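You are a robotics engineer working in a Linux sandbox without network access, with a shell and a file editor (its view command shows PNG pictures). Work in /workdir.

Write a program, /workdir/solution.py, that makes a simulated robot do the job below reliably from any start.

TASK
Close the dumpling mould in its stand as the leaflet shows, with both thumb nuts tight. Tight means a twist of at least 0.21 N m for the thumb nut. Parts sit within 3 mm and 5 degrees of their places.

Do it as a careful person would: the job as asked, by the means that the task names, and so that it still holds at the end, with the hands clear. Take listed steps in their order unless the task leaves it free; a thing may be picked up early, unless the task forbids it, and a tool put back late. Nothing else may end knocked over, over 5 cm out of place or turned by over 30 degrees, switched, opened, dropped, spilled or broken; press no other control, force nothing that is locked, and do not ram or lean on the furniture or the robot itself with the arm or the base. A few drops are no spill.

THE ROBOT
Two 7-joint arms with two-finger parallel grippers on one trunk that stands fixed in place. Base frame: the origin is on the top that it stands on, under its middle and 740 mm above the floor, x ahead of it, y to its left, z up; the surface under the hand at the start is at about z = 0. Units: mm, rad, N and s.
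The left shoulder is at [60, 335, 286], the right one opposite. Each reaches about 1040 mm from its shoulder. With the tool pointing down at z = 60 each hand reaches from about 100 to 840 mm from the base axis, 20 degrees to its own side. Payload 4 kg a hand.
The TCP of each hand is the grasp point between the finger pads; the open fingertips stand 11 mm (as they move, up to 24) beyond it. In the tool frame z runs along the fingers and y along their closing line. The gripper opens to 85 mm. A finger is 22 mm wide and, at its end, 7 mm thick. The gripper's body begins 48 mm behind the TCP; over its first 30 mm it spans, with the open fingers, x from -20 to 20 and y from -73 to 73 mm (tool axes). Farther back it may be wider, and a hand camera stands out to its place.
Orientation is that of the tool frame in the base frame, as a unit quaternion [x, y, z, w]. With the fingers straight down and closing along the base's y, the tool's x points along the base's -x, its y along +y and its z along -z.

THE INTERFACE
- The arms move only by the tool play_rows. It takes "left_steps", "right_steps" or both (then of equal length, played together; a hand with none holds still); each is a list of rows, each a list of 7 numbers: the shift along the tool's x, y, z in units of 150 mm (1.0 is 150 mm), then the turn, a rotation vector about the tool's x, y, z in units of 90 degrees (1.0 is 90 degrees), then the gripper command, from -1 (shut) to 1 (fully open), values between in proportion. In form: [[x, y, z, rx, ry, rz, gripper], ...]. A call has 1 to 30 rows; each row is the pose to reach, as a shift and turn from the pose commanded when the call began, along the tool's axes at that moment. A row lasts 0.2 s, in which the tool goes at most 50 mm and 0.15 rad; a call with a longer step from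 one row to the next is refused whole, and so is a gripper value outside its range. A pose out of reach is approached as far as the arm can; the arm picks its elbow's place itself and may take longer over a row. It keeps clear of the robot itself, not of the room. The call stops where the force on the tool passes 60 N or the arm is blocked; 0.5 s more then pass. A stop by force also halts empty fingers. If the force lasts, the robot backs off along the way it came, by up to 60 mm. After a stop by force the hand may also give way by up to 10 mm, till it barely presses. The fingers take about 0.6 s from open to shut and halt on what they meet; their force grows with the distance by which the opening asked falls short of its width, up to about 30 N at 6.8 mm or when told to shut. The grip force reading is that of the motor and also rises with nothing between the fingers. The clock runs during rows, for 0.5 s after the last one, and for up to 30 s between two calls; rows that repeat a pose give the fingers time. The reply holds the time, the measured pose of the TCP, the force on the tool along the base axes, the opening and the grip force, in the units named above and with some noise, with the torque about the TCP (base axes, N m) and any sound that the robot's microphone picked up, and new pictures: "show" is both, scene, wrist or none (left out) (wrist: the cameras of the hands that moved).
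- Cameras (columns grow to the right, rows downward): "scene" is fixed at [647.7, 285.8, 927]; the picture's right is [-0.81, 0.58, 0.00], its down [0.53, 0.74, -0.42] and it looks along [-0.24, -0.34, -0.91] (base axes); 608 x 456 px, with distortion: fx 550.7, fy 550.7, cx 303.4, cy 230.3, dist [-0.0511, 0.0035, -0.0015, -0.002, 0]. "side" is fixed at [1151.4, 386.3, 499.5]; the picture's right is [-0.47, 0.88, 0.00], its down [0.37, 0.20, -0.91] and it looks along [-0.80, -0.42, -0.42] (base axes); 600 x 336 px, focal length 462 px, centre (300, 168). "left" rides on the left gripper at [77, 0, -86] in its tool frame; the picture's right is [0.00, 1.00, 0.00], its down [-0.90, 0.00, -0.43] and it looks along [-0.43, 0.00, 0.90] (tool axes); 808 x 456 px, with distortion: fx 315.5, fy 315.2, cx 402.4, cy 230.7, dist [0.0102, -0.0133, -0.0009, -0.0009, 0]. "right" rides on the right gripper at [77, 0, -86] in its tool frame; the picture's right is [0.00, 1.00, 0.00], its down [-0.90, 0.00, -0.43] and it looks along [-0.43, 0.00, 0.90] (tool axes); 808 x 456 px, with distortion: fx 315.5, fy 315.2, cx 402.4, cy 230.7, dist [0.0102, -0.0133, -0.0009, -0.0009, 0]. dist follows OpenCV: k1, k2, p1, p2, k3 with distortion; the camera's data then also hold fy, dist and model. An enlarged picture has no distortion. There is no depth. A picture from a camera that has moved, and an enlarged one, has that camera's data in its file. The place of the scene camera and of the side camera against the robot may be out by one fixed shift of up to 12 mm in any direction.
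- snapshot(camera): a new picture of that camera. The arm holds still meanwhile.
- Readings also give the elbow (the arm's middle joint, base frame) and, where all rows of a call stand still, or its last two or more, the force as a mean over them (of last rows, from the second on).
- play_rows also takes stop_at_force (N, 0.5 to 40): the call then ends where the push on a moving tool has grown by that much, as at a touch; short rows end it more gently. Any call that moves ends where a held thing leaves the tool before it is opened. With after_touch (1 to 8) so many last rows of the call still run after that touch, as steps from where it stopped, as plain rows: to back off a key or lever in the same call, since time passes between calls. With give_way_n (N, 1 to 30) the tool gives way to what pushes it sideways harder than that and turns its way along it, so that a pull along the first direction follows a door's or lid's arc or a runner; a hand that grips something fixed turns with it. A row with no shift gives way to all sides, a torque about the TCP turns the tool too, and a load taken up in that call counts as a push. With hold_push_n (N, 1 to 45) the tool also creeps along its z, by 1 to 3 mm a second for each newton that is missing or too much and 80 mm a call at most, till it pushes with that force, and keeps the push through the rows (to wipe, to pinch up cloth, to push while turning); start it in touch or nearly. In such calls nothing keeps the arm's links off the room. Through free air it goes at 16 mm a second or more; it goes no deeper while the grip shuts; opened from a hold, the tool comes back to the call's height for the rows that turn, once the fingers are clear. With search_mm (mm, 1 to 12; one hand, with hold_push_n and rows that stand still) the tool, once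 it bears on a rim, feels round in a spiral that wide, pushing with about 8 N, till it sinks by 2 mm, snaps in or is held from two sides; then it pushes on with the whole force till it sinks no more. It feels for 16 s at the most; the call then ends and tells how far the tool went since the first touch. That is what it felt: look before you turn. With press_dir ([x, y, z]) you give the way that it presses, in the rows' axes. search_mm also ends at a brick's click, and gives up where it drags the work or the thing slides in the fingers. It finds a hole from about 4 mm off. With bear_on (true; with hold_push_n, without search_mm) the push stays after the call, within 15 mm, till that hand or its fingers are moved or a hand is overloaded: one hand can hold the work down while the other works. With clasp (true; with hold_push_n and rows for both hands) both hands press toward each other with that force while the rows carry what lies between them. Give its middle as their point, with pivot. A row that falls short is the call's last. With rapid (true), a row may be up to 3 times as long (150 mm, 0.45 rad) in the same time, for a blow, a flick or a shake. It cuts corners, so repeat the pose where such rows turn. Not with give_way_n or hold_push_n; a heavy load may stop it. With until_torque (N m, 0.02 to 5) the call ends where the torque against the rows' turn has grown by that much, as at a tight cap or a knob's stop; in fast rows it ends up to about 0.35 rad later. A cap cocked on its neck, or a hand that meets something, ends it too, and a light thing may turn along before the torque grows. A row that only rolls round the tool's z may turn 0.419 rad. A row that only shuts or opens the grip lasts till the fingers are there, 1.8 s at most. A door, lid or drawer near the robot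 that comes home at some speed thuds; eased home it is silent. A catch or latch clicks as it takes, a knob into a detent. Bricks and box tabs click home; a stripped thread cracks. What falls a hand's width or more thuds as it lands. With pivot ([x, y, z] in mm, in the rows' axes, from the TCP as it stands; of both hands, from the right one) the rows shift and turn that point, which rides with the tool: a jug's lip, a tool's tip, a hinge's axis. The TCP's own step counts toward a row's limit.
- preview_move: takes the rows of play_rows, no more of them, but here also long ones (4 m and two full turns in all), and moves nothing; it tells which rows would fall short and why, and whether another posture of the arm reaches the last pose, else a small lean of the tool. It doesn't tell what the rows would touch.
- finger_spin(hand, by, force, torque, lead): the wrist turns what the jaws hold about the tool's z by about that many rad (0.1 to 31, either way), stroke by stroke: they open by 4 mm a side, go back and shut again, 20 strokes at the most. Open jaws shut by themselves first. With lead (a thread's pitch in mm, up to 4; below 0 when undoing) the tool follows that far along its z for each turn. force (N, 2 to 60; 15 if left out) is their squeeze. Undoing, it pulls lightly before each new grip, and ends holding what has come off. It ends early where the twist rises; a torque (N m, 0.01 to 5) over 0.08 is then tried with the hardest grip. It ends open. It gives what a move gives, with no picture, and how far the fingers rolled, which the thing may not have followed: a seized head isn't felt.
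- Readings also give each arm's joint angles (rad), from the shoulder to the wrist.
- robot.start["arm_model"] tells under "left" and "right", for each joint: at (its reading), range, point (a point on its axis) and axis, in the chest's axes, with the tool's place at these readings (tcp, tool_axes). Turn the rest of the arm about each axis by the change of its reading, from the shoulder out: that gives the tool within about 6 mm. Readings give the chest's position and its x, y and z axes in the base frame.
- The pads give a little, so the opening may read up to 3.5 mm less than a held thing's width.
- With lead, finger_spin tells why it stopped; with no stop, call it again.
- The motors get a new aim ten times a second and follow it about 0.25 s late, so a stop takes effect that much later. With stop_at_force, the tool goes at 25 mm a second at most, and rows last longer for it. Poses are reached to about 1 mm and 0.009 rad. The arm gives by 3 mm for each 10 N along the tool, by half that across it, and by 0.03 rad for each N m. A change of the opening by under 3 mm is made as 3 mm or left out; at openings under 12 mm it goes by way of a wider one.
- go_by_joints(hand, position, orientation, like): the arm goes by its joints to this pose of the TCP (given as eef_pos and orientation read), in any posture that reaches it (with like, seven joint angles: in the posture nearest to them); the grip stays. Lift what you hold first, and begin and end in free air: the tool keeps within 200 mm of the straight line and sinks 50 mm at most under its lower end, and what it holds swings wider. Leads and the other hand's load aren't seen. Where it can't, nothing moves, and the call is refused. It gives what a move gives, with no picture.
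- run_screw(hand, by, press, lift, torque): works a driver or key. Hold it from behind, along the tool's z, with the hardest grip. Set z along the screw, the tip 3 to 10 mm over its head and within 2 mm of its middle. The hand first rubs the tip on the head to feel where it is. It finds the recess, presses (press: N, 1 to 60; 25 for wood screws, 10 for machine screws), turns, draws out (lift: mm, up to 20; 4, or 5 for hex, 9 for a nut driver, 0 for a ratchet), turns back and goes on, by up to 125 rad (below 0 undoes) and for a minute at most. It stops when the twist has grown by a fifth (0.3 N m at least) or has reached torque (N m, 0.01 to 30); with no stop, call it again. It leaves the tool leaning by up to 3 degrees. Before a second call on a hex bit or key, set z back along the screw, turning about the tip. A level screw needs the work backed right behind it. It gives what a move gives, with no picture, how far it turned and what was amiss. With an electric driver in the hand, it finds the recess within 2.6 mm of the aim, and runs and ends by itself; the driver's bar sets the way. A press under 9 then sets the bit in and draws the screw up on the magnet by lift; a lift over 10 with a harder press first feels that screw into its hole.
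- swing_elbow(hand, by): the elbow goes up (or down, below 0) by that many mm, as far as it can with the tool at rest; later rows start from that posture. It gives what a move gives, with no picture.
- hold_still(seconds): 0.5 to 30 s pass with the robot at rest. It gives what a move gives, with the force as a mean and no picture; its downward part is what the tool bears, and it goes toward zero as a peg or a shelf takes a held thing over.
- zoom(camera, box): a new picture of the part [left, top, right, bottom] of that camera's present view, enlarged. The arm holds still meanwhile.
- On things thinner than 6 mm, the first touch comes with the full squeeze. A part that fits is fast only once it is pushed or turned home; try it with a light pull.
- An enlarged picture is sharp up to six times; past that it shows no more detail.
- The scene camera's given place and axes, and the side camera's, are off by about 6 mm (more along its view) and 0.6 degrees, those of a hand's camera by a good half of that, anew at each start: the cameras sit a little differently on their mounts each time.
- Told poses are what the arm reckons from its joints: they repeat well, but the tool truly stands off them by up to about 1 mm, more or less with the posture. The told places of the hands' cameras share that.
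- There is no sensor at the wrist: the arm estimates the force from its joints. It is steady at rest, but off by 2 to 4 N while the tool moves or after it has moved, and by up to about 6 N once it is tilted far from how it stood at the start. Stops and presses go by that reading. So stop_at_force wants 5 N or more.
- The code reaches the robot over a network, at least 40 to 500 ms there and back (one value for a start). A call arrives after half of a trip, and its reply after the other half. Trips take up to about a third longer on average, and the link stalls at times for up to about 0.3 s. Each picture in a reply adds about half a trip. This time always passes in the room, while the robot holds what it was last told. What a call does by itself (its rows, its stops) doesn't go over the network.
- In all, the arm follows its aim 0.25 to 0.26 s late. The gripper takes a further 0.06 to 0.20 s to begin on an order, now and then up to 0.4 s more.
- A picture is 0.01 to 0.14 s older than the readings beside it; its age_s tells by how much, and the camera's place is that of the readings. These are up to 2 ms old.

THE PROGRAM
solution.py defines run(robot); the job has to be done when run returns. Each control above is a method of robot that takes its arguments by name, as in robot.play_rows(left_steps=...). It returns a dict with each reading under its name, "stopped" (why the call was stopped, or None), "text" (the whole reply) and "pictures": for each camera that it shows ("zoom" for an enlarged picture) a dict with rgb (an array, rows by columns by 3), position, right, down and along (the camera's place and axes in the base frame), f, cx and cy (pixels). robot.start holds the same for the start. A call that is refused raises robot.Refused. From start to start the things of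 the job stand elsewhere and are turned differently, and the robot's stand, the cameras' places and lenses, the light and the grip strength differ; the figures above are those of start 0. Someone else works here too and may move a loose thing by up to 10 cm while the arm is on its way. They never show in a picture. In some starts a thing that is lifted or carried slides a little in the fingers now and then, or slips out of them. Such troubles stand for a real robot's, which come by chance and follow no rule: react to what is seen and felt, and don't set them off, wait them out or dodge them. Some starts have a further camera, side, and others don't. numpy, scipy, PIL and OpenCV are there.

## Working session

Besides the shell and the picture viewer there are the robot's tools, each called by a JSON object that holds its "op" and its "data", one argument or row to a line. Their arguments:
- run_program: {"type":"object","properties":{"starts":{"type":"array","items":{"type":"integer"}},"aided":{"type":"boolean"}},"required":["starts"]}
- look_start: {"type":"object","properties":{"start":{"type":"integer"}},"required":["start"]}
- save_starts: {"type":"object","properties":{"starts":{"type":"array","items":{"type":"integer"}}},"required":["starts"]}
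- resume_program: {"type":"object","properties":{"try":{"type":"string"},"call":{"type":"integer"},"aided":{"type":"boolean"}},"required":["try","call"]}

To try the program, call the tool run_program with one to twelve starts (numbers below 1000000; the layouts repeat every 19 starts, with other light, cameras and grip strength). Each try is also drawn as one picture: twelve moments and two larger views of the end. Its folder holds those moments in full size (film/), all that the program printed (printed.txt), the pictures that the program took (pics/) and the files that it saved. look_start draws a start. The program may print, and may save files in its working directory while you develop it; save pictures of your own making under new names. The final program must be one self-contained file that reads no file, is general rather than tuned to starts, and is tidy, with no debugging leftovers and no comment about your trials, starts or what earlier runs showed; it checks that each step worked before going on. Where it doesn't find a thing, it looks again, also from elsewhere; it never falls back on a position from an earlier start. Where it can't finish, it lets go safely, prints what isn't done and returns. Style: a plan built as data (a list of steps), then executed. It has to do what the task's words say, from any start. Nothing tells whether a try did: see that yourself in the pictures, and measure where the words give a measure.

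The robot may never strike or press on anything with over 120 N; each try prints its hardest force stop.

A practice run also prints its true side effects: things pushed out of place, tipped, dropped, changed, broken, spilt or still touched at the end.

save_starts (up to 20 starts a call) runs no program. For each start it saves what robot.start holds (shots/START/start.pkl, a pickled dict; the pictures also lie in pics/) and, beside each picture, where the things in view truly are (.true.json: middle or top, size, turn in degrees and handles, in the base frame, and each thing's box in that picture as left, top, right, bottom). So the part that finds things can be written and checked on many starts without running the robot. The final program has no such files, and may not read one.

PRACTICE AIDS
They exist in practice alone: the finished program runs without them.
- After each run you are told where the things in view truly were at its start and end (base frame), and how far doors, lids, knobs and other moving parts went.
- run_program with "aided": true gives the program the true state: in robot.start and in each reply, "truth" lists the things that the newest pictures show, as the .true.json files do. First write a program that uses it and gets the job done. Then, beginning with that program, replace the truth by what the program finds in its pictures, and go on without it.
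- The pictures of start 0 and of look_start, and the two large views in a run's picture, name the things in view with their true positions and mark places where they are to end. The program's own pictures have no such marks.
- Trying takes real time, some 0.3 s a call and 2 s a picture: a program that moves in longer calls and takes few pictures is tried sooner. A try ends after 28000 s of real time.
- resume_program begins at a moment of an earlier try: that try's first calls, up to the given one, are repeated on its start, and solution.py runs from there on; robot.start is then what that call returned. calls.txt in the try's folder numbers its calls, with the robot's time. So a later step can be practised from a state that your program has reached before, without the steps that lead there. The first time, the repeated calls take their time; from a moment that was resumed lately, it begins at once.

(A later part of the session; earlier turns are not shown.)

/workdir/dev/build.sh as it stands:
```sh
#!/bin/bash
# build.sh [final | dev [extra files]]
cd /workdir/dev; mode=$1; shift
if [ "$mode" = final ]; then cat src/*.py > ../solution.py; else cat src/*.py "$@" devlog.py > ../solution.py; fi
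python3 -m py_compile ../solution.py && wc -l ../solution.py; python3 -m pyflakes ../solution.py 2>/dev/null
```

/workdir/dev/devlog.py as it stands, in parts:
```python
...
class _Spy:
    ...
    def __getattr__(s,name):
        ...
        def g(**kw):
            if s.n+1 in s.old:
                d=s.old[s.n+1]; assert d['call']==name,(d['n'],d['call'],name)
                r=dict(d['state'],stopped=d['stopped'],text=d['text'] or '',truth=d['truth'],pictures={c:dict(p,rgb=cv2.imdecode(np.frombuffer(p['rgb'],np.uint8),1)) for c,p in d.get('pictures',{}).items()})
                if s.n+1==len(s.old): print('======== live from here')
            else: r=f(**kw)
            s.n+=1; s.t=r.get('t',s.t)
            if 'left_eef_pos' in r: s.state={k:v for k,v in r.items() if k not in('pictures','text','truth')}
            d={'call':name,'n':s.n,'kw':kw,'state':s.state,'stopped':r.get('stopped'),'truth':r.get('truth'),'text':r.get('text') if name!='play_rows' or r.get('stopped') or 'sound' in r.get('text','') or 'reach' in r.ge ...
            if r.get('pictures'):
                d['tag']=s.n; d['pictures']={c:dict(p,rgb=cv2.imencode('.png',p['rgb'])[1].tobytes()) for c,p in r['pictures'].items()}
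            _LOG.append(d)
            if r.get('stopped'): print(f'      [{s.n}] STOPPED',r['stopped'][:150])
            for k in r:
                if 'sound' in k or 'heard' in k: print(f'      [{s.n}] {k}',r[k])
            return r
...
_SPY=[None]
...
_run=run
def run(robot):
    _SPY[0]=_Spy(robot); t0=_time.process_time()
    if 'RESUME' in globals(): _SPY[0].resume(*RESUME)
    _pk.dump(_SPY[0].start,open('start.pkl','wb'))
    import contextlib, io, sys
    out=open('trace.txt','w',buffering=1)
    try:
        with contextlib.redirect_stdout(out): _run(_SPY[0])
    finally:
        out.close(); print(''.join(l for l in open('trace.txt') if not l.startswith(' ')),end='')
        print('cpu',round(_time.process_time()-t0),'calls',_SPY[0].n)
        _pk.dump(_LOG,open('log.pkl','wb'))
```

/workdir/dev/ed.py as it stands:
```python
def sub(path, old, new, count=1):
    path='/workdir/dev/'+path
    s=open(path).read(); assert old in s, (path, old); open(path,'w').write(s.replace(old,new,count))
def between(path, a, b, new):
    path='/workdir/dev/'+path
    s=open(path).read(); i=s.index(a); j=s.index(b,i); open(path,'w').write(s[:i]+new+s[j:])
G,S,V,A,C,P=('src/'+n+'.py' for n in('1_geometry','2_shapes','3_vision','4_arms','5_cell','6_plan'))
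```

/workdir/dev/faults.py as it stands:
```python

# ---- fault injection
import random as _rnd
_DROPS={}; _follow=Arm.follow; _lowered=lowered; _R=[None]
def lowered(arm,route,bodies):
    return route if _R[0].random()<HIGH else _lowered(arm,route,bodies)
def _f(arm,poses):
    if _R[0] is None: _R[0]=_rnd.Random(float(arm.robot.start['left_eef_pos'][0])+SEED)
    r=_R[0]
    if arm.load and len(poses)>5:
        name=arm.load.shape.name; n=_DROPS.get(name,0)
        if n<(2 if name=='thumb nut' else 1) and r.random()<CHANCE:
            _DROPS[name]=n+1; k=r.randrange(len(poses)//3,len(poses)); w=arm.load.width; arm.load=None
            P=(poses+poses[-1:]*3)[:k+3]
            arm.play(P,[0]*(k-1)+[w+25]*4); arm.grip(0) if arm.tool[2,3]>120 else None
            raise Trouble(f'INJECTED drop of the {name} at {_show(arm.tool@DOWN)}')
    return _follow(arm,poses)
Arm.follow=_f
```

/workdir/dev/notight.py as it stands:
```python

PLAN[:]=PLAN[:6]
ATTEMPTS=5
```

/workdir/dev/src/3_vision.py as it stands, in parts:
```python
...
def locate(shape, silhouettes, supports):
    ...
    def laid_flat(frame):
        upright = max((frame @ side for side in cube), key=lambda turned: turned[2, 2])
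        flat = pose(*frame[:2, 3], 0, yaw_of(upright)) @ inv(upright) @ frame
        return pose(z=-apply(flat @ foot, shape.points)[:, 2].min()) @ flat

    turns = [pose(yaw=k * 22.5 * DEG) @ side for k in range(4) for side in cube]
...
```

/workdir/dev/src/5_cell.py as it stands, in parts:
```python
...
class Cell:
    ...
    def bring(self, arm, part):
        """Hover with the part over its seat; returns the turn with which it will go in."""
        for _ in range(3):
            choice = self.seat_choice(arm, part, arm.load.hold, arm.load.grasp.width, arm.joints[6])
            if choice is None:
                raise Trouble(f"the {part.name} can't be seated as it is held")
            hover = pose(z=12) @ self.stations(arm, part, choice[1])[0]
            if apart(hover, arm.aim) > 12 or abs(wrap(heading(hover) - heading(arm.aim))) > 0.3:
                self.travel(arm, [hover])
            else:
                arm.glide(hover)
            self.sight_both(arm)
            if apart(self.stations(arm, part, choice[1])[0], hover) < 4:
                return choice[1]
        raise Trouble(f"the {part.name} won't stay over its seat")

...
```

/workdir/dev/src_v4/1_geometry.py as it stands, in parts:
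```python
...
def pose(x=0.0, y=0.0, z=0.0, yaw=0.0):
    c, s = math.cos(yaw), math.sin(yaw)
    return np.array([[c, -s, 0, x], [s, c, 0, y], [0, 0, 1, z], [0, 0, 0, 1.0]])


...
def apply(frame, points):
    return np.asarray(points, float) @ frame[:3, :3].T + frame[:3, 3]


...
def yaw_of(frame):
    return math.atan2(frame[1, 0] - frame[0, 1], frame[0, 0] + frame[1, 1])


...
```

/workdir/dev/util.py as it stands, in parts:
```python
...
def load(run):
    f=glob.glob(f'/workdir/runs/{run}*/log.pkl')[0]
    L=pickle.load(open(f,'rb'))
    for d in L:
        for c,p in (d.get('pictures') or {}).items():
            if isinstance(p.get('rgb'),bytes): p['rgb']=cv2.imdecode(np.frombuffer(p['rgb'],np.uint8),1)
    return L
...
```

```bash
cd /workdir/dev; cat > e4.py <<'EOF'
from ed import *
sub(V,'''        flat = pose(*frame[:2, 3], 0, yaw_of(upright)) @ inv(upright) @ frame
        return pose(z=-apply(flat @ foot, shape.points)[:, 2].min()) @ flat
''','''        flat = pose(*frame[:3, 3], yaw_of(upright)) @ inv(upright) @ frame
        lowest = apply(flat @ foot, shape.points)[:, 2].min()
        return pose(z=-lowest) @ flat if lowest < 8 else flat
''')
sub('faults.py','arm.load.width','arm.load.grasp.width')
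sub('devlog.py',"            else: r=f(**kw)\n","""            else:
                if s.n>globals().get('MAX_CALLS',1100) or _time.process_time()>globals().get('MAX_CPU',700): raise SystemError('experiment cap')
                r=f(**kw)
""")
sub('devlog.py',"        with contextlib.redirect_stdout(out): _run(_SPY[0])\n","        with contextlib.redirect_stdout(out): _run(_SPY[0])\n    except SystemError as e: print('CAPPED',e)\n")
EOF
python3 e4.py; ./build.sh final; python3 t_loc.py 024_start7 2>&1 | tail -12; echo "MAX_CALLS=650" >> notight.py; ./build.sh dev notight.py
```

```text
1669 ../solution.py
024_start7 164 thumb nut 0.94 [498.92 -62.33  11.  ] [ 0. -0.  1.] truth ([500.0, -63.0, 9.0], -89.0, 0) 1.2s
024_start7 192 thumb nut 0.66 [398.7  -74.6   14.32] [0.77 0.63 0.  ] truth ([517.0, -138.0, 9.0], 173.0, 0) 1.2s
024_start7 267 thumb nut 0.92 [ 511.4 -129.1   11. ] [-0.  0.  1.] truth ([512.0, -129.0, 9.0], 164.0, 0) 0.9s
024_start7 310 thumb nut 0.85 [343.3  16.1  89. ] [ 0. -0.  1.] truth ([344.0, 15.0, 88.0], 4.0, 0) 0.9s
024_start7 385 thumb nut 0.91 [ 213.   -271.     14.32] [ 0.2  -0.98  0.  ] truth ([213.0, -269.0, 15.0], -163.0, 90) 1.2s
024_start7 1151 thumb nut 0.04 [ 257.7 -720.1   11. ] [-0.  0.  1.] truth ([397.0, -269.0, 9.0], 61.0, 0) 1.0s
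1780 ../solution.py
```

{"op": "run_program", "data": {
  "starts": [0,3,5,7,8,11,12,13,14,15,17,18],
  "aided": true
}}

```text
start 0: the program ran to its end; ended at 298 s after 204 calls; force stops 0; side effects: none; picture: runs/026_start0/film.png
truly, at the start (base frame, mm): mould stand middle [545.0, 20.0, 41.0], turned 73.0 degrees; pink mould half middle [711.0, 18.0, 26.0], turned 73.0 degrees; blue mould half middle [402.0, 8.0, 26.0], turned -103.0 degrees; funnel plate middle [613.0, -150.0, 16.0], turned 179.0 degrees; thumb nut middle [355.0, -93.0, 9.0], turned -91.0 degrees; thumb nut middle [318.0, -29.0, 9.0], turned 61.0 degrees; leaflet middle [444.0, -324.0, 133.0], turned -176.0 degrees
truly, at the end (base frame, mm): mould stand middle [545.0, 20.0, 41.0], turned 73.0 degrees; pink mould half middle [542.0, 8.0, 40.0], turned 73.0 degrees; blue mould half middle [549.0, 32.0, 40.0], turned -107.0 degrees; funnel plate middle [545.0, 20.0, 82.0], turned -107.0 degrees; thumb nut middle [530.0, -30.0, 88.0], turned -133.0 degrees; thumb nut middle [560.0, 69.0, 88.0], turned -11.0 degrees
Could not put the pink half in the stand: the pink half has moved.
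cpu 41 calls 204

start 3: the program ran to its end; ended at 280 s after 177 calls; force stops 0; side effects: none; picture: runs/026_start3/film.png
truly, at the start (base frame, mm): mould stand middle [460.0, 40.0, 41.0], turned -147.0 degrees; pink mould half middle [630.0, 107.0, 26.0], turned 120.0 degrees; blue mould half middle [224.0, -7.0, 26.0], turned 23.0 degrees; funnel plate middle [672.0, -104.0, 16.0], turned 26.0 degrees; thumb nut middle [279.0, -67.0, 9.0], turned -90.0 degrees; thumb nut middle [305.0, -186.0, 9.0], turned -116.0 degrees; leaflet middle [435.0, -339.0, 133.0], turned -179.0 degrees
truly, at the end (base frame, mm): mould stand middle [460.0, 40.0, 41.0], turned -147.0 degrees; pink mould half middle [471.0, 46.0, 40.0], turned -147.0 degrees; blue mould half middle [449.0, 33.0, 40.0], turned 33.0 degrees; funnel plate middle [460.0, 40.0, 82.0], turned 33.0 degrees; thumb nut middle [504.0, 68.0, 88.0], turned -146.0 degrees; thumb nut middle [417.0, 11.0, 88.0], turned -138.0 degrees
cpu 33 calls 177

start 5: the program ran to its end; ended at 249 s after 131 calls; force stops 0; side effects: none; picture: runs/026_start5/film.png
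truly, at the start (base frame, mm): mould stand middle [519.0, 105.0, 41.0], turned 27.0 degrees; pink mould half middle [723.0, 104.0, 26.0], turned 73.0 degrees; blue mould half middle [315.0, 63.0, 26.0], turned -158.0 degrees; funnel plate middle [758.0, -100.0, 16.0], turned -40.0 degrees; thumb nut middle [529.0, -51.0, 9.0], turned -129.0 degrees; thumb nut middle [256.0, -30.0, 9.0], turned 134.0 degrees; leaflet middle [421.0, -280.0, 133.0], turned 177.0 degrees
truly, at the end (base frame, mm): mould stand middle [519.0, 105.0, 41.0], turned 27.0 degrees; pink mould half middle [508.0, 99.0, 40.0], turned 28.0 degrees; blue mould half middle [530.0, 110.0, 40.0], turned -152.0 degrees; funnel plate middle [758.0, -100.0, 16.0], turned -40.0 degrees; thumb nut middle [529.0, -51.0, 9.0], turned -129.0 degrees; thumb nut middle [256.0, -30.0, 9.0], turned 134.0 degrees
Could not put the pink half in the stand: the pink half has moved.
Could not lay the funnel plate on: there is no way to take hold of the funnel plate.
Could not lay the funnel plate on: there is no way to take hold of the funnel plate.
Could not lay the funnel plate on: there is no way to take hold of the funnel plate.
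Could not lay the funnel plate on: there is no way to take hold of the funnel plate.
Could not lay the funnel plate on: there is no way to take hold of the funnel plate.
Not done: lay the funnel plate on.
Not done: start the first thumb nut.
Not done: start the second thumb nut.
cpu 102 calls 131

start 7: the program ran to its end; ended at 457 s after 262 calls; force stops 0; side effects: none; picture: runs/026_start7/film.png
truly, at the start (base frame, mm): mould stand middle [357.0, 66.0, 41.0], turned 76.0 degrees; pink mould half middle [273.0, 244.0, 26.0], turned 179.0 degrees; blue mould half middle [388.0, -97.0, 26.0], turned -132.0 degrees; funnel plate middle [501.0, 304.0, 16.0], turned -95.0 degrees; thumb nut middle [500.0, -63.0, 9.0], turned -89.0 degrees; thumb nut middle [517.0, -138.0, 9.0], turned 173.0 degrees; leaflet middle [673.0, 112.0, 133.0], turned -83.0 degrees
truly, at the end (base frame, mm): mould stand middle [357.0, 66.0, 41.0], turned 76.0 degrees; pink mould half middle [354.0, 53.0, 40.0], turned 76.0 degrees; blue mould half middle [360.0, 78.0, 40.0], turned -104.0 degrees; funnel plate middle [361.0, -152.0, 16.0], turned -104.0 degrees; thumb nut middle [500.0, -63.0, 9.0], turned -89.0 degrees; thumb nut middle [517.0, -138.0, 9.0], turned 173.0 degrees
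Could not slide the blue half down beside it: the blue half slipped out of the fingers.
Could not lay the funnel plate on: the funnel plate slipped out of the fingers.
Could not lay the funnel plate on: the funnel plate slipped out of the fingers.
Could not lay the funnel plate on: the funnel plate slipped out of the fingers.
Could not lay the funnel plate on: it is unclear how the funnel plate lies in the fingers.
Could not lay the funnel plate on: the funnel plate slipped out of the fingers.
Not done: lay the funnel plate on.
Not done: start the first thumb nut.
Not done: start the second thumb nut.
cpu 112 calls 262

start 8: the program ran to its end; ended at 300 s after 218 calls; force stops 0; side effects: none; picture: runs/026_start8/film.png
truly, at the start (base frame, mm): mould stand middle [491.0, 95.0, 41.0], turned -89.0 degrees; pink mould half middle [646.0, -63.0, 26.0], turned 94.0 degrees; blue mould half middle [239.0, -40.0, 26.0], turned 96.0 degrees; funnel plate middle [521.0, -132.0, 16.0], turned 162.0 degrees; thumb nut middle [180.0, 22.0, 9.0], turned -90.0 degrees; thumb nut middle [221.0, -167.0, 9.0], turned 26.0 degrees; leaflet middle [475.0, -314.0, 133.0], turned 178.0 degrees
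truly, at the end (base frame, mm): mould stand middle [491.0, 95.0, 41.0], turned -89.0 degrees; pink mould half middle [491.0, 107.0, 40.0], turned -89.0 degrees; blue mould half middle [491.0, 82.0, 40.0], turned 91.0 degrees; funnel plate middle [491.0, 95.0, 82.0], turned 91.0 degrees; thumb nut middle [490.0, 147.0, 88.0], turned -140.0 degrees; thumb nut middle [492.0, 43.0, 88.0], turned 1.0 degrees
Could not start the first thumb nut: the thumb nut slipped out of the fingers.
Could not start the second thumb nut: the views of the stand don't agree.
cpu 42 calls 218

start 11: the program ran to its end; ended at 279 s after 183 calls; force stops 0; side effects: none; picture: runs/026_start11/film.png
truly, at the start (base frame, mm): mould stand middle [390.0, 139.0, 41.0], turned 166.0 degrees; pink mould half middle [575.0, 70.0, 26.0], turned 105.0 degrees; blue mould half middle [511.0, -88.0, 26.0], turned 76.0 degrees; funnel plate middle [681.0, -78.0, 16.0], turned 150.0 degrees; thumb nut middle [282.0, -94.0, 9.0], turned -68.0 degrees; thumb nut middle [372.0, -115.0, 9.0], turned -54.0 degrees; leaflet middle [432.0, -275.0, 133.0], turned -174.0 degrees
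truly, at the end (base frame, mm): mould stand middle [390.0, 139.0, 41.0], turned 166.0 degrees; pink mould half middle [401.0, 136.0, 40.0], turned 165.0 degrees; blue mould half middle [377.0, 142.0, 40.0], turned -14.0 degrees; funnel plate middle [390.0, 140.0, 82.0], turned 166.0 degrees; thumb nut middle [440.0, 126.0, 88.0], turned -138.0 degrees; thumb nut middle [340.0, 152.0, 88.0], turned -63.0 degrees
cpu 34 calls 183

start 12: the program ran to its end; ended at 213 s after 165 calls; force stops 0; side effects: none; picture: runs/026_start12/film.png
truly, at the start (base frame, mm): mould stand middle [325.0, 59.0, 41.0], turned 110.0 degrees; pink mould half middle [337.0, 204.0, 26.0], turned -144.0 degrees; blue mould half middle [480.0, -69.0, 26.0], turned -103.0 degrees; funnel plate middle [348.0, 405.0, 16.0], turned -17.0 degrees; thumb nut middle [486.0, 52.0, 9.0], turned 103.0 degrees; thumb nut middle [433.0, -234.0, 9.0], turned 80.0 degrees; leaflet middle [680.0, 150.0, 133.0], turned -87.0 degrees
truly, at the end (base frame, mm): mould stand middle [325.0, 59.0, 41.0], turned 110.0 degrees; pink mould half middle [330.0, 48.0, 40.0], turned 111.0 degrees; blue mould half middle [321.0, 72.0, 40.0], turned -70.0 degrees; funnel plate middle [325.0, 59.0, 82.0], turned -71.0 degrees; thumb nut middle [343.0, 10.0, 88.0], turned 37.0 degrees; thumb nut middle [307.0, 108.0, 88.0], turned 45.0 degrees
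cpu 34 calls 165

start 13: the program ran to its end; ended at 256 s after 170 calls; force stops 0; side effects: none; picture: runs/026_start13/film.png
truly, at the start (base frame, mm): mould stand middle [226.0, 140.0, 41.0], turned -14.0 degrees; pink mould half middle [270.0, 324.0, 26.0], turned 174.0 degrees; blue mould half middle [306.0, -130.0, 26.0], turned 137.0 degrees; funnel plate middle [415.0, 301.0, 16.0], turned -153.0 degrees; thumb nut middle [295.0, 2.0, 9.0], turned 123.0 degrees; thumb nut middle [366.0, -14.0, 9.0], turned 172.0 degrees; leaflet middle [633.0, 216.0, 133.0], turned -91.0 degrees
truly, at the end (base frame, mm): mould stand middle [226.0, 140.0, 41.0], turned -15.0 degrees; pink mould half middle [214.0, 143.0, 40.0], turned -15.0 degrees; blue mould half middle [238.0, 137.0, 40.0], turned 165.0 degrees; funnel plate middle [226.0, 140.0, 82.0], turned 165.0 degrees; thumb nut middle [175.0, 153.0, 88.0], turned 84.0 degrees; thumb nut middle [276.0, 127.0, 88.0], turned 132.0 degrees
cpu 38 calls 170

start 14: the program ran to its end; ended at 234 s after 160 calls; force stops 0; side effects: none; picture: runs/026_start14/film.png
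truly, at the start (base frame, mm): mould stand middle [210.0, 36.0, 41.0], turned -67.0 degrees; pink mould half middle [163.0, 202.0, 26.0], turned -167.0 degrees; blue mould half middle [397.0, -141.0, 26.0], turned -27.0 degrees; funnel plate middle [433.0, 227.0, 16.0], turned 111.0 degrees; thumb nut middle [343.0, 140.0, 9.0], turned 57.0 degrees; thumb nut middle [463.0, -13.0, 9.0], turned 131.0 degrees; leaflet middle [631.0, -8.0, 133.0], turned -94.0 degrees
truly, at the end (base frame, mm): mould stand middle [210.0, 36.0, 41.0], turned -67.0 degrees; pink mould half middle [206.0, 47.0, 40.0], turned -66.0 degrees; blue mould half middle [216.0, 24.0, 40.0], turned 114.0 degrees; funnel plate middle [210.0, 36.0, 82.0], turned 113.0 degrees; thumb nut middle [190.0, 84.0, 88.0], turned 25.0 degrees; thumb nut middle [231.0, -12.0, 88.0], turned 100.0 degrees
cpu 32 calls 160

start 15: the program ran to its end; ended at 535 s after 309 calls; force stops 0; side effects: none; picture: runs/026_start15/film.png
truly, at the start (base frame, mm): mould stand middle [658.0, -89.0, 41.0], turned 179.0 degrees; pink mould half middle [570.0, 38.0, 26.0], turned 103.0 degrees; blue mould half middle [347.0, 158.0, 26.0], turned 178.0 degrees; funnel plate middle [446.0, -80.0, 16.0], turned 16.0 degrees; thumb nut middle [493.0, 216.0, 9.0], turned 9.0 degrees; thumb nut middle [209.0, 61.0, 9.0], turned -35.0 degrees; leaflet middle [458.0, -274.0, 133.0], turned -179.0 degrees
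truly, at the end (base frame, mm): mould stand middle [658.0, -89.0, 41.0], turned 179.0 degrees; pink mould half middle [670.0, -90.0, 40.0], turned 179.0 degrees; blue mould half middle [645.0, -89.0, 40.0], turned -1.0 degrees; funnel plate middle [658.0, -90.0, 82.0], turned -1.0 degrees; thumb nut middle [710.0, -90.0, 88.0], turned -78.0 degrees; thumb nut middle [606.0, -89.0, 88.0], turned -117.0 degrees
Could not slide the blue half down beside it: the blue half slipped out of the fingers.
Could not slide the blue half down beside it: the blue half slipped out of the fingers.
Could not lay the funnel plate on: the funnel plate slipped out of the fingers.
Could not lay the funnel plate on: the funnel plate slipped out of the fingers.
Could not start the second thumb nut: the thumb nut slipped out of the fingers.
cpu 79 calls 309

start 17: the program ran to its end; ended at 301 s after 183 calls; force stops 0; side effects: none; picture: runs/026_start17/film.png
truly, at the start (base frame, mm): mould stand middle [303.0, 141.0, 41.0], turned -7.0 degrees; pink mould half middle [254.0, 318.0, 26.0], turned -131.0 degrees; blue mould half middle [430.0, -96.0, 26.0], turned 160.0 degrees; funnel plate middle [430.0, 338.0, 16.0], turned 107.0 degrees; thumb nut middle [507.0, -1.0, 9.0], turned 72.0 degrees; thumb nut middle [298.0, 22.0, 9.0], turned -133.0 degrees; leaflet middle [662.0, 221.0, 133.0], turned -93.0 degrees
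truly, at the end (base frame, mm): mould stand middle [303.0, 141.0, 41.0], turned -7.0 degrees; pink mould half middle [292.0, 142.0, 40.0], turned -7.0 degrees; blue mould half middle [317.0, 139.0, 40.0], turned 173.0 degrees; funnel plate middle [430.0, 338.0, 16.0], turned 107.0 degrees; thumb nut middle [507.0, -1.0, 9.0], turned 72.0 degrees; thumb nut middle [298.0, 22.0, 9.0], turned -133.0 degrees
Could not put the pink half in the stand: the pink half has moved.
Could not lay the funnel plate on: the stand is not where it was.
Could not lay the funnel plate on: the stand is not where it was.
Could not lay the funnel plate on: the stand is not where it was.
Could not lay the funnel plate on: the stand is not where it was.
Could not lay the funnel plate on: the stand is not where it was.
Not done: lay the funnel plate on.
Not done: start the first thumb nut.
Not done: start the second thumb nut.
cpu 41 calls 183

start 18: the program ran to its end; ended at 246 s after 176 calls; force stops 0; side effects: none; picture: runs/026_start18/film.png
truly, at the start (base frame, mm): mould stand middle [249.0, -24.0, 41.0], turned 149.0 degrees; pink mould half middle [392.0, 194.0, 26.0], turned 175.0 degrees; blue mould half middle [190.0, 176.0, 26.0], turned -2.0 degrees; funnel plate middle [475.0, 286.0, 16.0], turned -80.0 degrees; thumb nut middle [422.0, -138.0, 9.0], turned 154.0 degrees; thumb nut middle [490.0, 63.0, 9.0], turned 169.0 degrees; leaflet middle [693.0, 158.0, 133.0], turned -91.0 degrees
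truly, at the end (base frame, mm): mould stand middle [250.0, -24.0, 41.0], turned 149.0 degrees; pink mould half middle [260.0, -30.0, 40.0], turned 148.0 degrees; blue mould half middle [239.0, -17.0, 40.0], turned -31.0 degrees; funnel plate middle [250.0, -23.0, 82.0], turned 149.0 degrees; thumb nut middle [294.0, -51.0, 88.0], turned 99.0 degrees; thumb nut middle [205.0, 3.0, 88.0], turned 83.0 degrees
cpu 37 calls 176
```

```bash
cd /workdir/runs; echo; sed -n '/funnel\|PLATE/,$p' 026_start5/trace.txt | cut -c1-230 | sed -n 1,1000p | grep -n "" | sed -n '30,75p'
```

```text
30:  [29 t40] approach(pink half, [722.93 102.43   0.04  72.9    0.01]) -> (left, Grasp([ 0.   0.  40.2  0.   0. ] w52 m18 c0.0), True) 
31:  [30 t40] check_unmoved(left, pink half, [722.93 102.43   0.04  72.9    0.01]) !! the pink half has moved
32:  [30 t40] pick(left, pink half, [722.93 102.43   0.04  72.9    0.01], Grasp([ 0.   0.  40.2  0.   0. ] w52 m18 c0.0)) !! the pink half has moved
33:  [30 t40] place(pink half) !! the pink half has moved
34:Could not put the pink half in the stand: the pink half has moved.
35:  [32 t43] recover(None) -> None 
36:  [34 t44] reach(left) -> True at [722.2  102.5  145.1   72.75   0.11] q [ 0.31  1.17 -0.13  0.4   0.12  1.58  1.51] droop 1 gap 80.3
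37:    best_of -> Fit([783.9   64.64  -0.03  82.71   0.01] q1.00 n130) (0.1s)
38:    best_of -> Fit([647.93 222.43   0.     0.     0.  ] q0.00 n0) (0.0s)
39:    best_of -> Fit([847.93 159.93   0.     0.     0.  ] q0.00 n0) (0.0s)
40:    best_of -> Fit([604.36  93.21  17.    86.15 180.  ] q0.13 n11) (0.1s)
41:  [35 t44] refresh(_, [722.93 102.43]) -> ((pink half, [783.9   64.64  -0.03  82.71   0.01])) 
42:  [37 t46] reach(left) -> True at [754.6   75.4  145.8   83.15  11.87] q [ 0.32  1.06 -0.11  0.67  0.1   1.22  1.3 ] droop 1 gap 80.3
43:    best_of -> Fit([783.72  64.98  -0.02  82.61   0.01] q0.99 n129) (0.1s)
44:    best_of -> Fit([906.4  154.64   0.     0.     0.  ] q0.00 n0) (0.0s)
45:    best_of -> Fit([691.4  157.14   0.     0.     0.  ] q0.00 n0) (0.0s)
46:    best_of -> Fit([606.38  89.54  17.   113.89 180.  ] q0.20 n17) (0.1s)
47:  [38 t46] refresh(_, [783.9   64.64]) -> ((pink half, [783.72  64.98  -0.02  82.61   0.01])) 
48:  [38 t46] inspect(left, pink half, [722.93 102.43   0.04  72.9    0.01]) -> [783.72  64.98  -0.02  82.61   0.01] 
49:  [40 t62] reach(left) -> True at [786.9   65.1   77.3  172.39  12.06] q [ 0.4   1.25  0.15  0.45 -0.09  1.24 -0.21] droop 0 gap 45.1
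50:  [40 t62] approach(pink half, [783.72  64.98  -0.02  82.61   0.01]) -> (left, Grasp([  0.   -11.01  40.08  90.    12.  ] w27 m18 c8.1), False) 
51:  [41 t62] check_unmoved(left, pink half, [783.72  64.98  -0.02  82.61   0.01]) -> [783.66  64.91  -0.11  83.6    0.02] 
52:  [43 t66] feel([794.59  63.68  39.98 173.6   12.01]) -> True err [0.91 0.62 0.22] F [2.8, -2.4, 0.0]
53:  [44 t66] check_unmoved(left, pink half, [783.66  64.91  -0.11  83.6    0.02]) -> [783.57  64.93  -0.11  83.18   0.03] 
54:  [46 t68] pick(left, pink half, [783.72  64.98  -0.02  82.61   0.01], Grasp([  0.   -11.01  40.08  90.    12.  ] w27 m18 c8.1)) -> None at [791.2   64.6   66.   173.54  11.85] q [ 0.39  1.28  0.15  0.4  -0.09  1.26 -0.23] droop 0
55:  [49 t76] reach(left) -> True at [ 462.4  -121.1    70.4   173.66   11.84] q [ 1.05  0.84  0.23  1.41 -0.04  0.76 -0.77] droop 3 gap 28.5
56:  [50 t79] feel([ 462.04 -120.9    37.53  173.61   11.84]) -> False err [ 1.06 -1.    3.07] F [2.1, 0.2, 4.8]
57:  [52 t82] put_down(left) -> None 
58:  [54 t86] reach(left) -> True at [ 450.1  -120.5   144.5    83.84    0.16] q [ 0.74  0.83 -0.25  1.15  0.2   1.19  0.69] droop 4 gap 49.6
59:    best_of -> Fit([ 451.43 -121.62    0.01   81.83    0.01] q0.98 n127) (0.1s)
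60:    best_of -> Fit([ 314.94 -205.77    0.    176.76    0.  ] q0.68 n42) (0.0s)
61:    best_of -> Fit([ 389.76 -210.03   -0.    176.73    0.  ] q0.66 n39) (0.0s)
62:    best_of -> Fit([257.29 -30.24   0.    -0.     0.  ] q0.80 n64) (0.0s)
63:    best_of -> Fit([524.5  -57.38  -0.     0.     0.  ] q0.77 n20) (0.0s)
64:    best_of -> Fit([274.18 -45.55  16.99 -70.93 180.  ] q0.42 n42) (0.0s)
65:  [55 t86] refresh(_, [ 450.2  -120.08]) -> ((pink half, [ 451.43 -121.62    0.01   81.83    0.01]), (funnel plate, [ 314.94 -205.77    0.    176.76    0.  ]), (thumb nut, [257.29 -30.24   0.    -0.     0.  ])) 
66:  [55 t86] inspect(left, pink half, [ 450.2  -120.08   -0.07   83.66    0.04]) -> [ 451.43 -121.62    0.01   81.83    0.01] 
67:  [57 t89] reach(left) -> True at [ 451.4  -121.7    78.1    81.89    0.11] q [ 0.74  0.91 -0.25  1.21  0.23  1.04  0.71] droop 5 gap 70.7
68:  [57 t89] approach(pink half, [ 451.43 -121.62    0.01   81.83    0.01]) -> (left, Grasp([ 0.   0.  40.2  0.   0. ] w52 m18 c0.0), True) 
69:  [58 t89] check_unmoved(left, pink half, [ 451.43 -121.62    0.01   81.83    0.01]) -> [ 451.41 -121.37   -0.02   82.      0.03] 
70:  [60 t92] feel([ 451.39 -121.36   40.18   82.      0.03]) -> True err [-0.09 -0.54 -0.38] F [1.5, -2.0, 0.4]
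71:  [61 t92] check_unmoved(left, pink half, [ 451.41 -121.37   -0.02   82.      0.03]) -> [ 451.45 -121.39   -0.11   81.77    0.04] 
72:  [63 t96] pick(left, pink half, [ 451.43 -121.62    0.01   81.83    0.01], Grasp([ 0.   0.  40.2  0.   0. ] w52 m18 c0.0)) -> None at [ 450.8  -121.3    67.1    81.89    0.16] q [ 0.73  0.93 -0.25  1.22  0.23  1.02  0.7 ] droop 5
73:  [65 t101] reach(left) -> True at [509.2   98.6   83.1   27.29   0.26] q [ 0.17  0.78 -0.5   1.6   0.45  0.88  1.83] droop 17 gap 52.2
74:    best_of -> Fit([510.33  97.78  42.7   27.08   0.2 ] q1.00 n115) (0.0s)
75:  [66 t101] sight_load(left, _) -> Body([510.33  97.78  42.7   27.08   0.2 ]) hold [-0.59 -1.07 40.4 ] [ 0.06  0.01 -0.21]
```

```bash
cd /workdir/runs; grep -n "" 026_start17/trace.txt | cut -c1-230 | awk '/confirm\(left, blue|confirm\(right, blue/{f=1} f' | head -40
```

```text
192:  [151 t260] confirm(right, blue half) -> 0.15 
193:  [151 t260] place(blue half) -> None 
194:  [155 t268] reach(right) -> True at [ 319.2  -660.6   379.7    60.51    0.26] q [ 1.43 -0.44  1.91  1.35  0.41  1.63 -1.54] droop 22 gap 62.3
195:  [158 t274] reach(left) -> True at [303.2  140.8  145.2   56.97   0.  ] q [ 0.05  0.35 -0.76  2.17  0.35  0.75  1.11] droop 11 gap 85.1
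196:    best_of -> Fit([303.42 141.76   8.89  -7.3    0.21] q0.75 n199) (0.0s)
197:  [159 t274] sight_stand(_) -> Fit([303.42 141.76   8.89  -7.3    0.21] q0.75 n199) 
198:  [161 t278] reach(left) -> True at [304.1  142.   145.   137.29   0.11] q [ 0.32  0.28 -0.4   2.17  0.16  0.72 -0.08] droop 3 gap 85.1
199:    best_of -> Fit([302.   140.12  10.48  -7.32   0.17] q0.87 n237) (0.0s)
200:  [162 t278] sight_stand(_) -> Fit([302.   140.12  10.48  -7.32   0.17] q0.87 n237) 
201:  [164 t282] reach(left) -> True at [ 302.5   140.3   144.8  -142.8     0.16] q [ 0.59  0.25 -0.09  2.19  0.03  0.7  -1.34] droop 0 gap 85.1
202:    best_of -> Fit([302.61 139.03   0.03  -7.28   0.01] q0.49 n113) (0.0s)
203:  [165 t282] sight_stand(_) !! the stand is not where it was
204:  [165 t282] calibrate(left) !! the stand is not where it was
205:  [165 t282] place(funnel plate) !! the stand is not where it was
206:Could not lay the funnel plate on: the stand is not where it was.
207:  [165 t282] recover(None) -> None 
208:  [167 t284] reach(left) -> True at [ 302.6   140.3   144.8  -142.8     0.11] q [ 0.59  0.25 -0.09  2.18  0.03  0.7  -1.34] droop 0 gap 85.1
209:    best_of -> Fit([302.66 139.05   0.03  -7.28   0.01] q0.50 n116) (0.0s)
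210:  [168 t284] sight_stand(_) !! the stand is not where it was
211:  [168 t284] calibrate(left) !! the stand is not where it was
212:  [168 t284] place(funnel plate) !! the stand is not where it was
213:Could not lay the funnel plate on: the stand is not where it was.
214:  [168 t284] recover(None) -> None 
215:  [170 t286] reach(left) -> True at [ 302.6   140.3   144.8  -142.8     0.11] q [ 0.59  0.25 -0.09  2.18  0.03  0.7  -1.34] droop 0 gap 85.1
216:    best_of -> Fit([303.35 138.6   10.71  -7.28   0.39] q0.89 n221) (0.0s)
217:  [171 t286] sight_stand(_) -> Fit([303.35 138.6   10.71  -7.28   0.39] q0.89 n221) 
218:  [173 t290] reach(left) -> True at [302.8  138.8  145.5  136.93   0.36] q [ 0.35  0.27 -0.39  2.18  0.16  0.71 -0.09] droop 2 gap 85.1
219:    best_of -> Fit([303.42 138.9   -5.91  -7.22   0.1 ] q0.45 n118) (0.0s)
220:  [174 t290] sight_stand(_) !! the stand is not where it was
221:  [174 t290] calibrate(left) !! the stand is not where it was
222:  [174 t290] place(funnel plate) !! the stand is not where it was
223:Could not lay the funnel plate on: the stand is not where it was.
224:  [174 t290] recover(None) -> None 
225:  [176 t292] reach(left) -> True at [303.1  138.7  145.2  136.93   0.36] q [ 0.35  0.28 -0.39  2.17  0.16  0.71 -0.09] droop 2 gap 85.1
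226:    best_of -> Fit([303.34 138.9   -5.59  -7.17   0.09] q0.47 n123) (0.0s)
227:  [177 t292] sight_stand(_) !! the stand is not where it was
228:  [177 t292] calibrate(left) !! the stand is not where it was
229:  [177 t292] place(funnel plate) !! the stand is not where it was
230:Could not lay the funnel plate on: the stand is not where it was.
231:  [177 t292] recover(None) -> None 
```

```bash
cd /workdir/runs; grep -n "" 026_start5/trace.txt | cut -c1-250 | awk '/place\(blue half/{f=1} f' | head -40; echo; grep -n -B14 -A3 "don't agree" 026_start8/trace.txt | cut -c1-200 | head -24
```

```text
135:  [108 t153] place(blue half) -> None 
136:  [110 t156] reach(left) -> True at [ 315.4  -206.    145.2  -122.1     0.11] q [ 1.27  0.81  0.3   1.17 -0.24  1.19 -1.98] droop 4 gap 62.5
137:    best_of -> Fit([ 288.4  -204.46    0.    176.73    0.  ] q0.66 n41) (0.0s)
138:    best_of -> Fit([ 375.24 -209.48    0.    176.67    0.  ] q0.61 n37) (0.0s)
139:    best_of -> Fit([257.1  -30.54   0.01  -0.     0.  ] q0.96 n25) (0.0s)
140:  [111 t156] refresh(_, [ 314.94 -205.77]) -> ((funnel plate, [ 288.4  -204.46    0.    176.73    0.  ])) 
141:  [111 t156] inspect(left, funnel plate, [ 314.94 -205.77    0.    176.76    0.  ]) -> [ 288.4  -204.46    0.    176.73    0.  ] 
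142:  [111 t156] approach(funnel plate, [ 288.4  -204.46    0.    176.73    0.  ]) !! there is no way to take hold of the funnel plate
143:  [111 t156] place(funnel plate) !! there is no way to take hold of the funnel plate
144:Could not lay the funnel plate on: there is no way to take hold of the funnel plate.
145:  [111 t156] recover(None) -> None 
146:  [113 t173] reach(left) -> True at [ 288.8 -205.1  145.3 -122.1    0. ] q [ 1.32  0.79  0.3   1.23 -0.23  1.16 -2.02] droop 4 gap 62.5
147:    best_of -> Fit([ 296.9  -204.71    0.    176.7     0.  ] q0.71 n44) (0.1s)
148:    best_of -> Fit([ 371.91 -209.03    0.    176.69    0.  ] q0.68 n42) (0.0s)
149:  [114 t173] refresh(_, [ 288.4  -204.46]) -> ((funnel plate, [ 296.9  -204.71    0.    176.7     0.  ])) 
150:  [114 t173] inspect(left, funnel plate, [ 288.4  -204.46    0.    176.73    0.  ]) -> [ 296.9  -204.71    0.    176.7     0.  ] 
151:  [114 t173] approach(funnel plate, [ 296.9  -204.71    0.    176.7     0.  ]) !! there is no way to take hold of the funnel plate
152:  [114 t173] place(funnel plate) !! there is no way to take hold of the funnel plate
153:Could not lay the funnel plate on: there is no way to take hold of the funnel plate.
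154:  [114 t173] recover(None) -> None 
155:  [116 t190] reach(left) -> True at [ 297.4  -204.2   145.   -122.1     0.11] q [ 1.3   0.8   0.3   1.21 -0.24  1.17 -2.  ] droop 4 gap 62.5
156:    best_of -> Fit([ 313.29 -205.8     0.    176.69    0.  ] q0.74 n46) (0.1s)
157:    best_of -> Fit([ 385.12 -209.95   -0.    176.68    0.  ] q0.64 n39) (0.0s)
158:    best_of -> Fit([259.4  -34.71   0.     0.     0.  ] q0.00 n0) (0.0s)
159:  [117 t190] refresh(_, [ 296.9  -204.71]) -> ((funnel plate, [ 313.29 -205.8     0.    176.69    0.  ])) 
160:  [117 t190] inspect(left, funnel plate, [ 296.9  -204.71    0.    176.7     0.  ]) -> [ 313.29 -205.8     0.    176.69    0.  ] 
161:  [117 t190] approach(funnel plate, [ 313.29 -205.8     0.    176.69    0.  ]) !! there is no way to take hold of the funnel plate
162:  [117 t190] place(funnel plate) !! there is no way to take hold of the funnel plate
163:Could not lay the funnel plate on: there is no way to take hold of the funnel plate.
164:  [117 t190] recover(None) -> None 
165:  [119 t207] reach(left) -> True at [ 313.1  -206.2   145.4  -122.1     0.11] q [ 1.28  0.81  0.3   1.17 -0.24  1.19 -1.98] droop 4 gap 62.5
166:    best_of -> Fit([ 285.35 -204.07    0.    176.72    0.  ] q0.60 n37) (0.0s)
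167:    best_of -> Fit([ 357.3  -208.23    0.    176.68    0.  ] q0.66 n41) (0.0s)
168:    best_of -> Fit([257.34 -30.54   0.     0.     0.  ] q0.89 n16) (0.1s)
169:  [120 t207] refresh(_, [ 313.29 -205.8 ]) -> ((funnel plate, [ 357.3  -208.23    0.    176.68    0.  ])) 
170:  [120 t207] inspect(left, funnel plate, [ 313.29 -205.8     0.    176.69    0.  ]) -> [ 357.3  -208.23    0.    176.68    0.  ] 
171:  [120 t207] approach(funnel plate, [ 357.3  -208.23    0.    176.68    0.  ]) !! there is no way to take hold of the funnel plate
172:  [120 t207] place(funnel plate) !! there is no way to take hold of the funnel plate
173:Could not lay the funnel plate on: there is no way to take hold of the funnel plate.
174:  [120 t207] recover(None) -> None 

181-  [164 t224] sight_stand(_) -> Fit([489.32  95.74  -0.02 -88.3    0.  ] q0.90 n92) 
182-    best_of -> Fit([487.73 147.13  77.4  -88.3    0.05] q0.78 n62) (0.1s)
183-  [164 t224] confirm(right, thumb nut by the pink half) -> 5.40 
184-  [164 t224] place(thumb nut by the pink half) -> None 
185-  [168 t235] reach(right) -> True at [ 320.   -659.8   380.3   116.91    0.26] q [-0.24  0.33  0.99  1.35 -0.28  1.61  0.09] droop 12 gap 39.9
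186-  [171 t240] reach(left) -> True at [489.2   96.2  144.5   71.7    0.16] q [ 0.09  0.69 -0.67  1.59  0.48  1.03  0.99] droop 23 gap 85.3
187-    best_of -> Fit([495.02  95.58   0.25 -88.44   0.33] q0.95 n178) (0.0s)
188-  [172 t240] sight_stand(_) -> Fit([495.02  95.58   0.25 -88.44   0.33] q0.95 n178) 
189-  [174 t244] reach(left) -> True at [495.3   95.6  145.7  151.62   0.  ] q [ 0.31  0.62 -0.29  1.57  0.2   0.98 -0.17] droop 4 gap 85.3
190-    best_of -> Fit([493.04  97.87   3.32 -88.49   0.03] q0.64 n65) (0.0s)
191-  [175 t244] sight_stand(_) -> Fit([493.04  97.87   3.32 -88.49   0.03] q0.64 n65) 
192-  [177 t248] reach(left) -> True at [ 493.8    98.    144.9  -128.41    0.11] q [ 0.53  0.59  0.06  1.59 -0.04  0.96 -1.35] droop 0 gap 85.3
193-    best_of -> Fit([485.25  96.99  -0.24 -88.51   0.01] q0.87 n97) (0.0s)
194-  [178 t248] sight_stand(_) -> Fit([485.25  96.99  -0.24 -88.51   0.01] q0.87 n97) 
195:  [178 t248] calibrate(left) !! the views of the stand don't agree
196:  [178 t248] place(thumb nut by the blue half) !! the views of the stand don't agree
197:Could not start the second thumb nut: the views of the stand don't agree.
198-  [178 t248] recover(None) -> None 
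199-  [180 t250] reach(left) -> True at [ 485.3    96.5   145.3  -128.41    0.11] q [ 0.54  0.58  0.06  1.62 -0.04  0.95 -1.36] droop 0 gap 85.3
200-    best_of -> Fit([485.22  97.01  -0.2  -88.47   0.05] q0.85 n93) (0.0s)
```

```bash
cd /workdir/runs; grep -n "" 026_start7/trace.txt | grep -v "best_of\|refresh\|check_unmoved\|recover" | cut -c1-220 | awk '/place\(blue half\) ->/{f=1} f' | head -70
```

```text
144:  [126 t258] place(blue half) -> None 
145:  [129 t265] reach(right) -> True at [ 317.6  -660.3   380.2   150.45    0.23] q [-0.45  0.28  0.65  1.35 -0.17  1.58  0.56] droop 4 gap 62.5
146:  [132 t271] reach(left) -> True at [356.7   66.2  145.1   78.07   0.11] q [ 0.35  0.47 -0.51  1.9   0.3   0.84  0.76] droop 8 gap 85.1
148:  [133 t271] sight_stand(_) -> Fit([358.32  63.68  -4.5   76.06   0.11] q0.85 n227) 
149:  [135 t275] reach(left) -> True at [358.2   63.4  145.5  158.21   0.16] q [ 0.62  0.42 -0.14  1.9   0.08  0.82 -0.43] droop 1 gap 85.1
151:  [136 t275] sight_stand(_) -> Fit([359.02  67.64  -3.72  76.04   0.13] q0.86 n203) 
152:  [138 t279] reach(left) -> True at [ 358.8    67.4   145.4  -121.59    0.26] q [ 0.87  0.41  0.21  1.92 -0.12  0.81 -1.61] droop 1 gap 85.1
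154:  [139 t279] sight_stand(_) -> Fit([355.46  68.9   -3.93  75.94   0.16] q0.91 n240) 
155:  [139 t279] calibrate(left) -> None [ 1.7   3.31 -2.91] [-0.03  0.15  0.05] [356.41  66.03  -0.04  76.     0.  ]
156:  [141 t283] reach(left) -> True at [ 500.6   315.3   145.5  -121.69    0.26] q [ 0.21  0.5   0.26  1.78 -0.17  0.89 -0.89] droop 2 gap 85.1
163:  [142 t283] inspect(left, funnel plate, [500.   315.     0.    82.29   0.  ]) -> [500.9  304.77  -0.    84.98   0.01] 
164:  [144 t289] reach(left) -> True at [500.8  304.5   70.4  144.83   0.34] q [-0.03  0.63 -0.13  1.84  0.14  0.67  0.43] droop 1 gap 60.5
165:  [144 t289] approach(funnel plate, [500.9  304.77  -0.    84.98   0.01]) -> (left, Grasp([ 0.    0.   32.83 60.    0.  ] w42 m18 c0.4), True) 
167:  [147 t293] feel([500.58 305.03  32.9  145.01   0.02]) -> True err [ 0.32 -0.53  0.4 ] F [-0.7, 1.9, 1.1]
169:  [150 t296] pick(left, funnel plate, [500.9  304.77  -0.    84.98   0.01], Grasp([ 0.    0.   32.83 60.    0.  ] w42 m18 c0.4)) -> None at [500.3  304.7   60.1  144.83   0.26] q [-0.04  0.66 -0.14  1.85  0.14  0.65 
170:      [152] STOPPED stopped in row 7 (left hand): the held thing left the tool; the commanded pose is now the measured one
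171:  [152 t299] reach(left) !! the funnel plate slipped out of the fingers
172:  [152 t299] insert(left, funnel plate) !! the funnel plate slipped out of the fingers
173:  [152 t299] place(funnel plate) !! the funnel plate slipped out of the fingers
174:Could not lay the funnel plate on: the funnel plate slipped out of the fingers.
176:  [156 t303] reach(left) -> True at [448.2  217.5  145.   141.72   0.16] q [ 0.15  0.44 -0.17  1.89  0.1   0.83  0.29] droop 1 gap 50.0
183:  [159 t305] reach(left) -> True at [473.6  263.6  145.3  141.72   0.11] q [ 0.04  0.46 -0.16  1.84  0.1   0.85  0.42] droop 1 gap 50.0
190:  [160 t305] inspect(left, funnel plate, [448.1 217.5   0.    0.    0. ]) -> [473.54 263.01   0.03  85.3    0.01] 
191:  [162 t309] reach(left) -> True at [473.1  263.2   70.6  175.3    0.11] q [ 0.15  0.59 -0.01  1.93  0.01  0.62 -0.08] droop 0 gap 59.9
192:  [162 t309] approach(funnel plate, [473.54 263.01   0.03  85.3    0.01]) -> (left, Grasp([ 0.    0.   32.83 90.    0.  ] w42 m18 c0.0), True) 
194:  [165 t313] feel([473.57 263.    32.86 175.22   0.01]) -> True err [-0.07  0.2   0.14] F [-0.4, 1.6, 0.4]
196:  [168 t317] pick(left, funnel plate, [473.54 263.01   0.03  85.3    0.01], Grasp([ 0.    0.   32.83 90.    0.  ] w42 m18 c0.0)) -> None at [473.2  263.1   59.1  175.19   0.11] q [ 0.15  0.61 -0.01  1.93  0.01  0.59 
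197:      [170] STOPPED stopped in row 8 (left hand): the held thing left the tool; the commanded pose is now the measured one
198:  [170 t319] reach(left) !! the funnel plate slipped out of the fingers
199:  [170 t319] insert(left, funnel plate) !! the funnel plate slipped out of the fingers
200:  [170 t319] place(funnel plate) !! the funnel plate slipped out of the fingers
201:Could not lay the funnel plate on: the funnel plate slipped out of the fingers.
203:  [174 t323] reach(left) -> True at [417.5  169.4  144.9  170.94   0.23] q [ 0.4   0.41 -0.03  1.93  0.02  0.81 -0.28] droop 0 gap 50.0
209:  [175 t323] inspect(left, funnel plate, [417.3 169.5   0.    0.    0. ]) -> None 
210:    blot -> (0.92, [429.3 161.5  20. ]) (0.1s)
211:  [178 t326] reach(left) -> True at [429.   161.2  144.9  170.94   0.23] q [ 0.41  0.43 -0.03  1.89  0.02  0.82 -0.29] droop 0 gap 50.0
217:  [179 t326] inspect(left, funnel plate, [429.3  161.5    0.   171.01   0.  ]) -> None 
218:  [181 t329] reach(left) -> True at [498.5  150.7  144.7  171.05   0.26] q [ 0.37  0.56 -0.02  1.66  0.01  0.93 -0.24] droop 0 gap 70.0
219:  [184 t333] reach(left) -> True at [418.3   92.2  145.3   81.24   0.47] q [ 0.27  0.52 -0.46  1.8   0.29  0.88  0.87] droop 8 gap 70.0
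220:  [187 t337] reach(left) -> True at [360.1  172.5  145.4   -8.95   0.11] q [-0.22  0.48 -0.95  2.07  0.53  0.85  2.26] droop 25 gap 70.0
221:  [191 t346] reach(left) -> True at [440.3  230.4  144.8  -99.08   0.26] q [ 0.47  0.41  0.3   1.94 -0.17  0.82 -1.49] droop 2 gap 70.0
222:    blot -> (0.86, [425.3 157.5   2. ]) (0.2s)
223:    locate -> (0.86, [430.3  186.5   12.25 -96.79   0.  ]) (1.3s)
224:      truth [([432.0, 194.0, 24.0], -97.0, 6)] mine [430.3 186.5  15. ] up [0. 0. 1.]
225:  [192 t346] study(left, funnel plate, [429.3 161.5  20. ]) -> [430.3  186.5   12.25 -96.79   0.  ] 
226:  [194 t353] reach(left) -> True at [430.4  186.7   83.1  173.23   0.11] q [ 0.31  0.54 -0.08  1.98  0.07  0.62 -0.31] droop 0 gap 59.9
227:  [194 t353] approach(funnel plate, [430.3  186.5   12.25 -96.79   0.  ]) -> (left, Grasp([  0.     0.    32.83 -90.     0.  ] w42 m18 c0.0), True) 
229:  [197 t358] feel([430.3  186.5   45.08 173.21   0.  ]) -> True err [-0.2   0.5  -0.58] F [-1.3, 1.1, -0.9]
231:      [200] STOPPED stopped in row 4 (left hand): the held thing left the tool; the commanded pose is now the measured one
232:  [200 t362] pick(left, funnel plate, [430.3  186.5   12.25 -96.79   0.  ], Grasp([  0.     0.    32.83 -90.     0.  ] w42 m18 c0.0)) !! the funnel plate slipped out of the fingers
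233:  [200 t362] place(funnel plate) !! the funnel plate slipped out of the fingers
234:Could not lay the funnel plate on: the funnel plate slipped out of the fingers.
236:  [204 t366] reach(left) -> True at [430.3  186.8  145.2  173.23   0.26] q [ 0.3   0.42 -0.09  1.91  0.05  0.81 -0.3 ] droop 0 gap 50.0
241:  [205 t366] inspect(left, funnel plate, [430.3 186.8   0.    0.    0. ]) -> None 
242:    blot -> (0.92, [426.3 150.8  20. ]) (0.1s)
243:  [208 t369] reach(left) -> True at [426.3  151.1  144.5  173.23   0.32] q [ 0.38  0.44 -0.09  1.89  0.05  0.82 -0.38] droop 0 gap 50.0
249:  [209 t369] inspect(left, funnel plate, [426.3  150.8    0.   173.23   0.  ]) -> None 
250:  [211 t372] reach(left) -> True at [495.7  142.4  145.4  173.23   0.32] q [ 0.35  0.56 -0.08  1.66  0.05  0.93 -0.33] droop 0 gap 70.0
251:  [214 t376] reach(left) -> True at [418.2   81.9  145.1   83.35   0.26] q [ 0.26  0.54 -0.51  1.78  0.33  0.9   0.78] droop 10 gap 70.0
252:  [217 t380] reach(left) -> True at [356.9  158.7  145.9   -6.77   0.36] q [-0.21  0.52 -1.    2.06  0.57  0.88  2.15] droop 31 gap 70.0
253:  [222 t391] reach(left) -> True at [434.6  220.3  145.2  -96.97   0.11] q [ 0.67  0.43  0.53  1.95 -0.29  0.83 -1.44] droop 7 gap 70.0
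254:    blot -> (0.85, [422.3 150.8   2. ]) (0.2s)
255:    locate -> (0.85, [428.3  179.8   14.25  82.76   0.  ]) (1.2s)
256:      truth [([430.0, 186.0, 24.0], -98.0, 7)] mine [428.3 179.8  17. ] up [-0. -0.  1.]
257:  [223 t391] study(left, funnel plate, [426.3 150.8  20. ]) -> [428.3  179.8   14.25  82.76   0.  ] 
258:  [225 t398] reach(left) -> True at [428.5  179.5   84.8  172.55   0.11] q [ 0.45  0.53  0.09  1.98 -0.07  0.63 -0.18] droop 0 gap 59.9
259:  [225 t398] approach(funnel plate, [428.3  179.8   14.25  82.76   0.  ]) -> (left, Grasp([ 0.    0.   32.83 90.    0.  ] w42 m18 c0.0), True) 
261:  [228 t402] feel([428.3  179.8   47.08 172.76   0.  ]) -> True err [ 0.2   0.2  -0.28] F [-0.6, 1.1, -0.8]
263:  [231 t406] pick(left, funnel plate, [428.3  179.8   14.25  82.76   0.  ], Grasp([ 0.    0.   32.83 90.    0.  ] w42 m18 c0.0)) -> None at [428.   180.2   74.6  172.66   0.11] q [ 0.46  0.55  0.11  2.   -0.1   0.6  
264:  [233 t410] reach(left) -> True at [356.6   65.9  132.1  166.22   0.23] q [ 0.77  0.44  0.07  1.93 -0.04  0.78 -0.44] droop 0 gap 42.5
```

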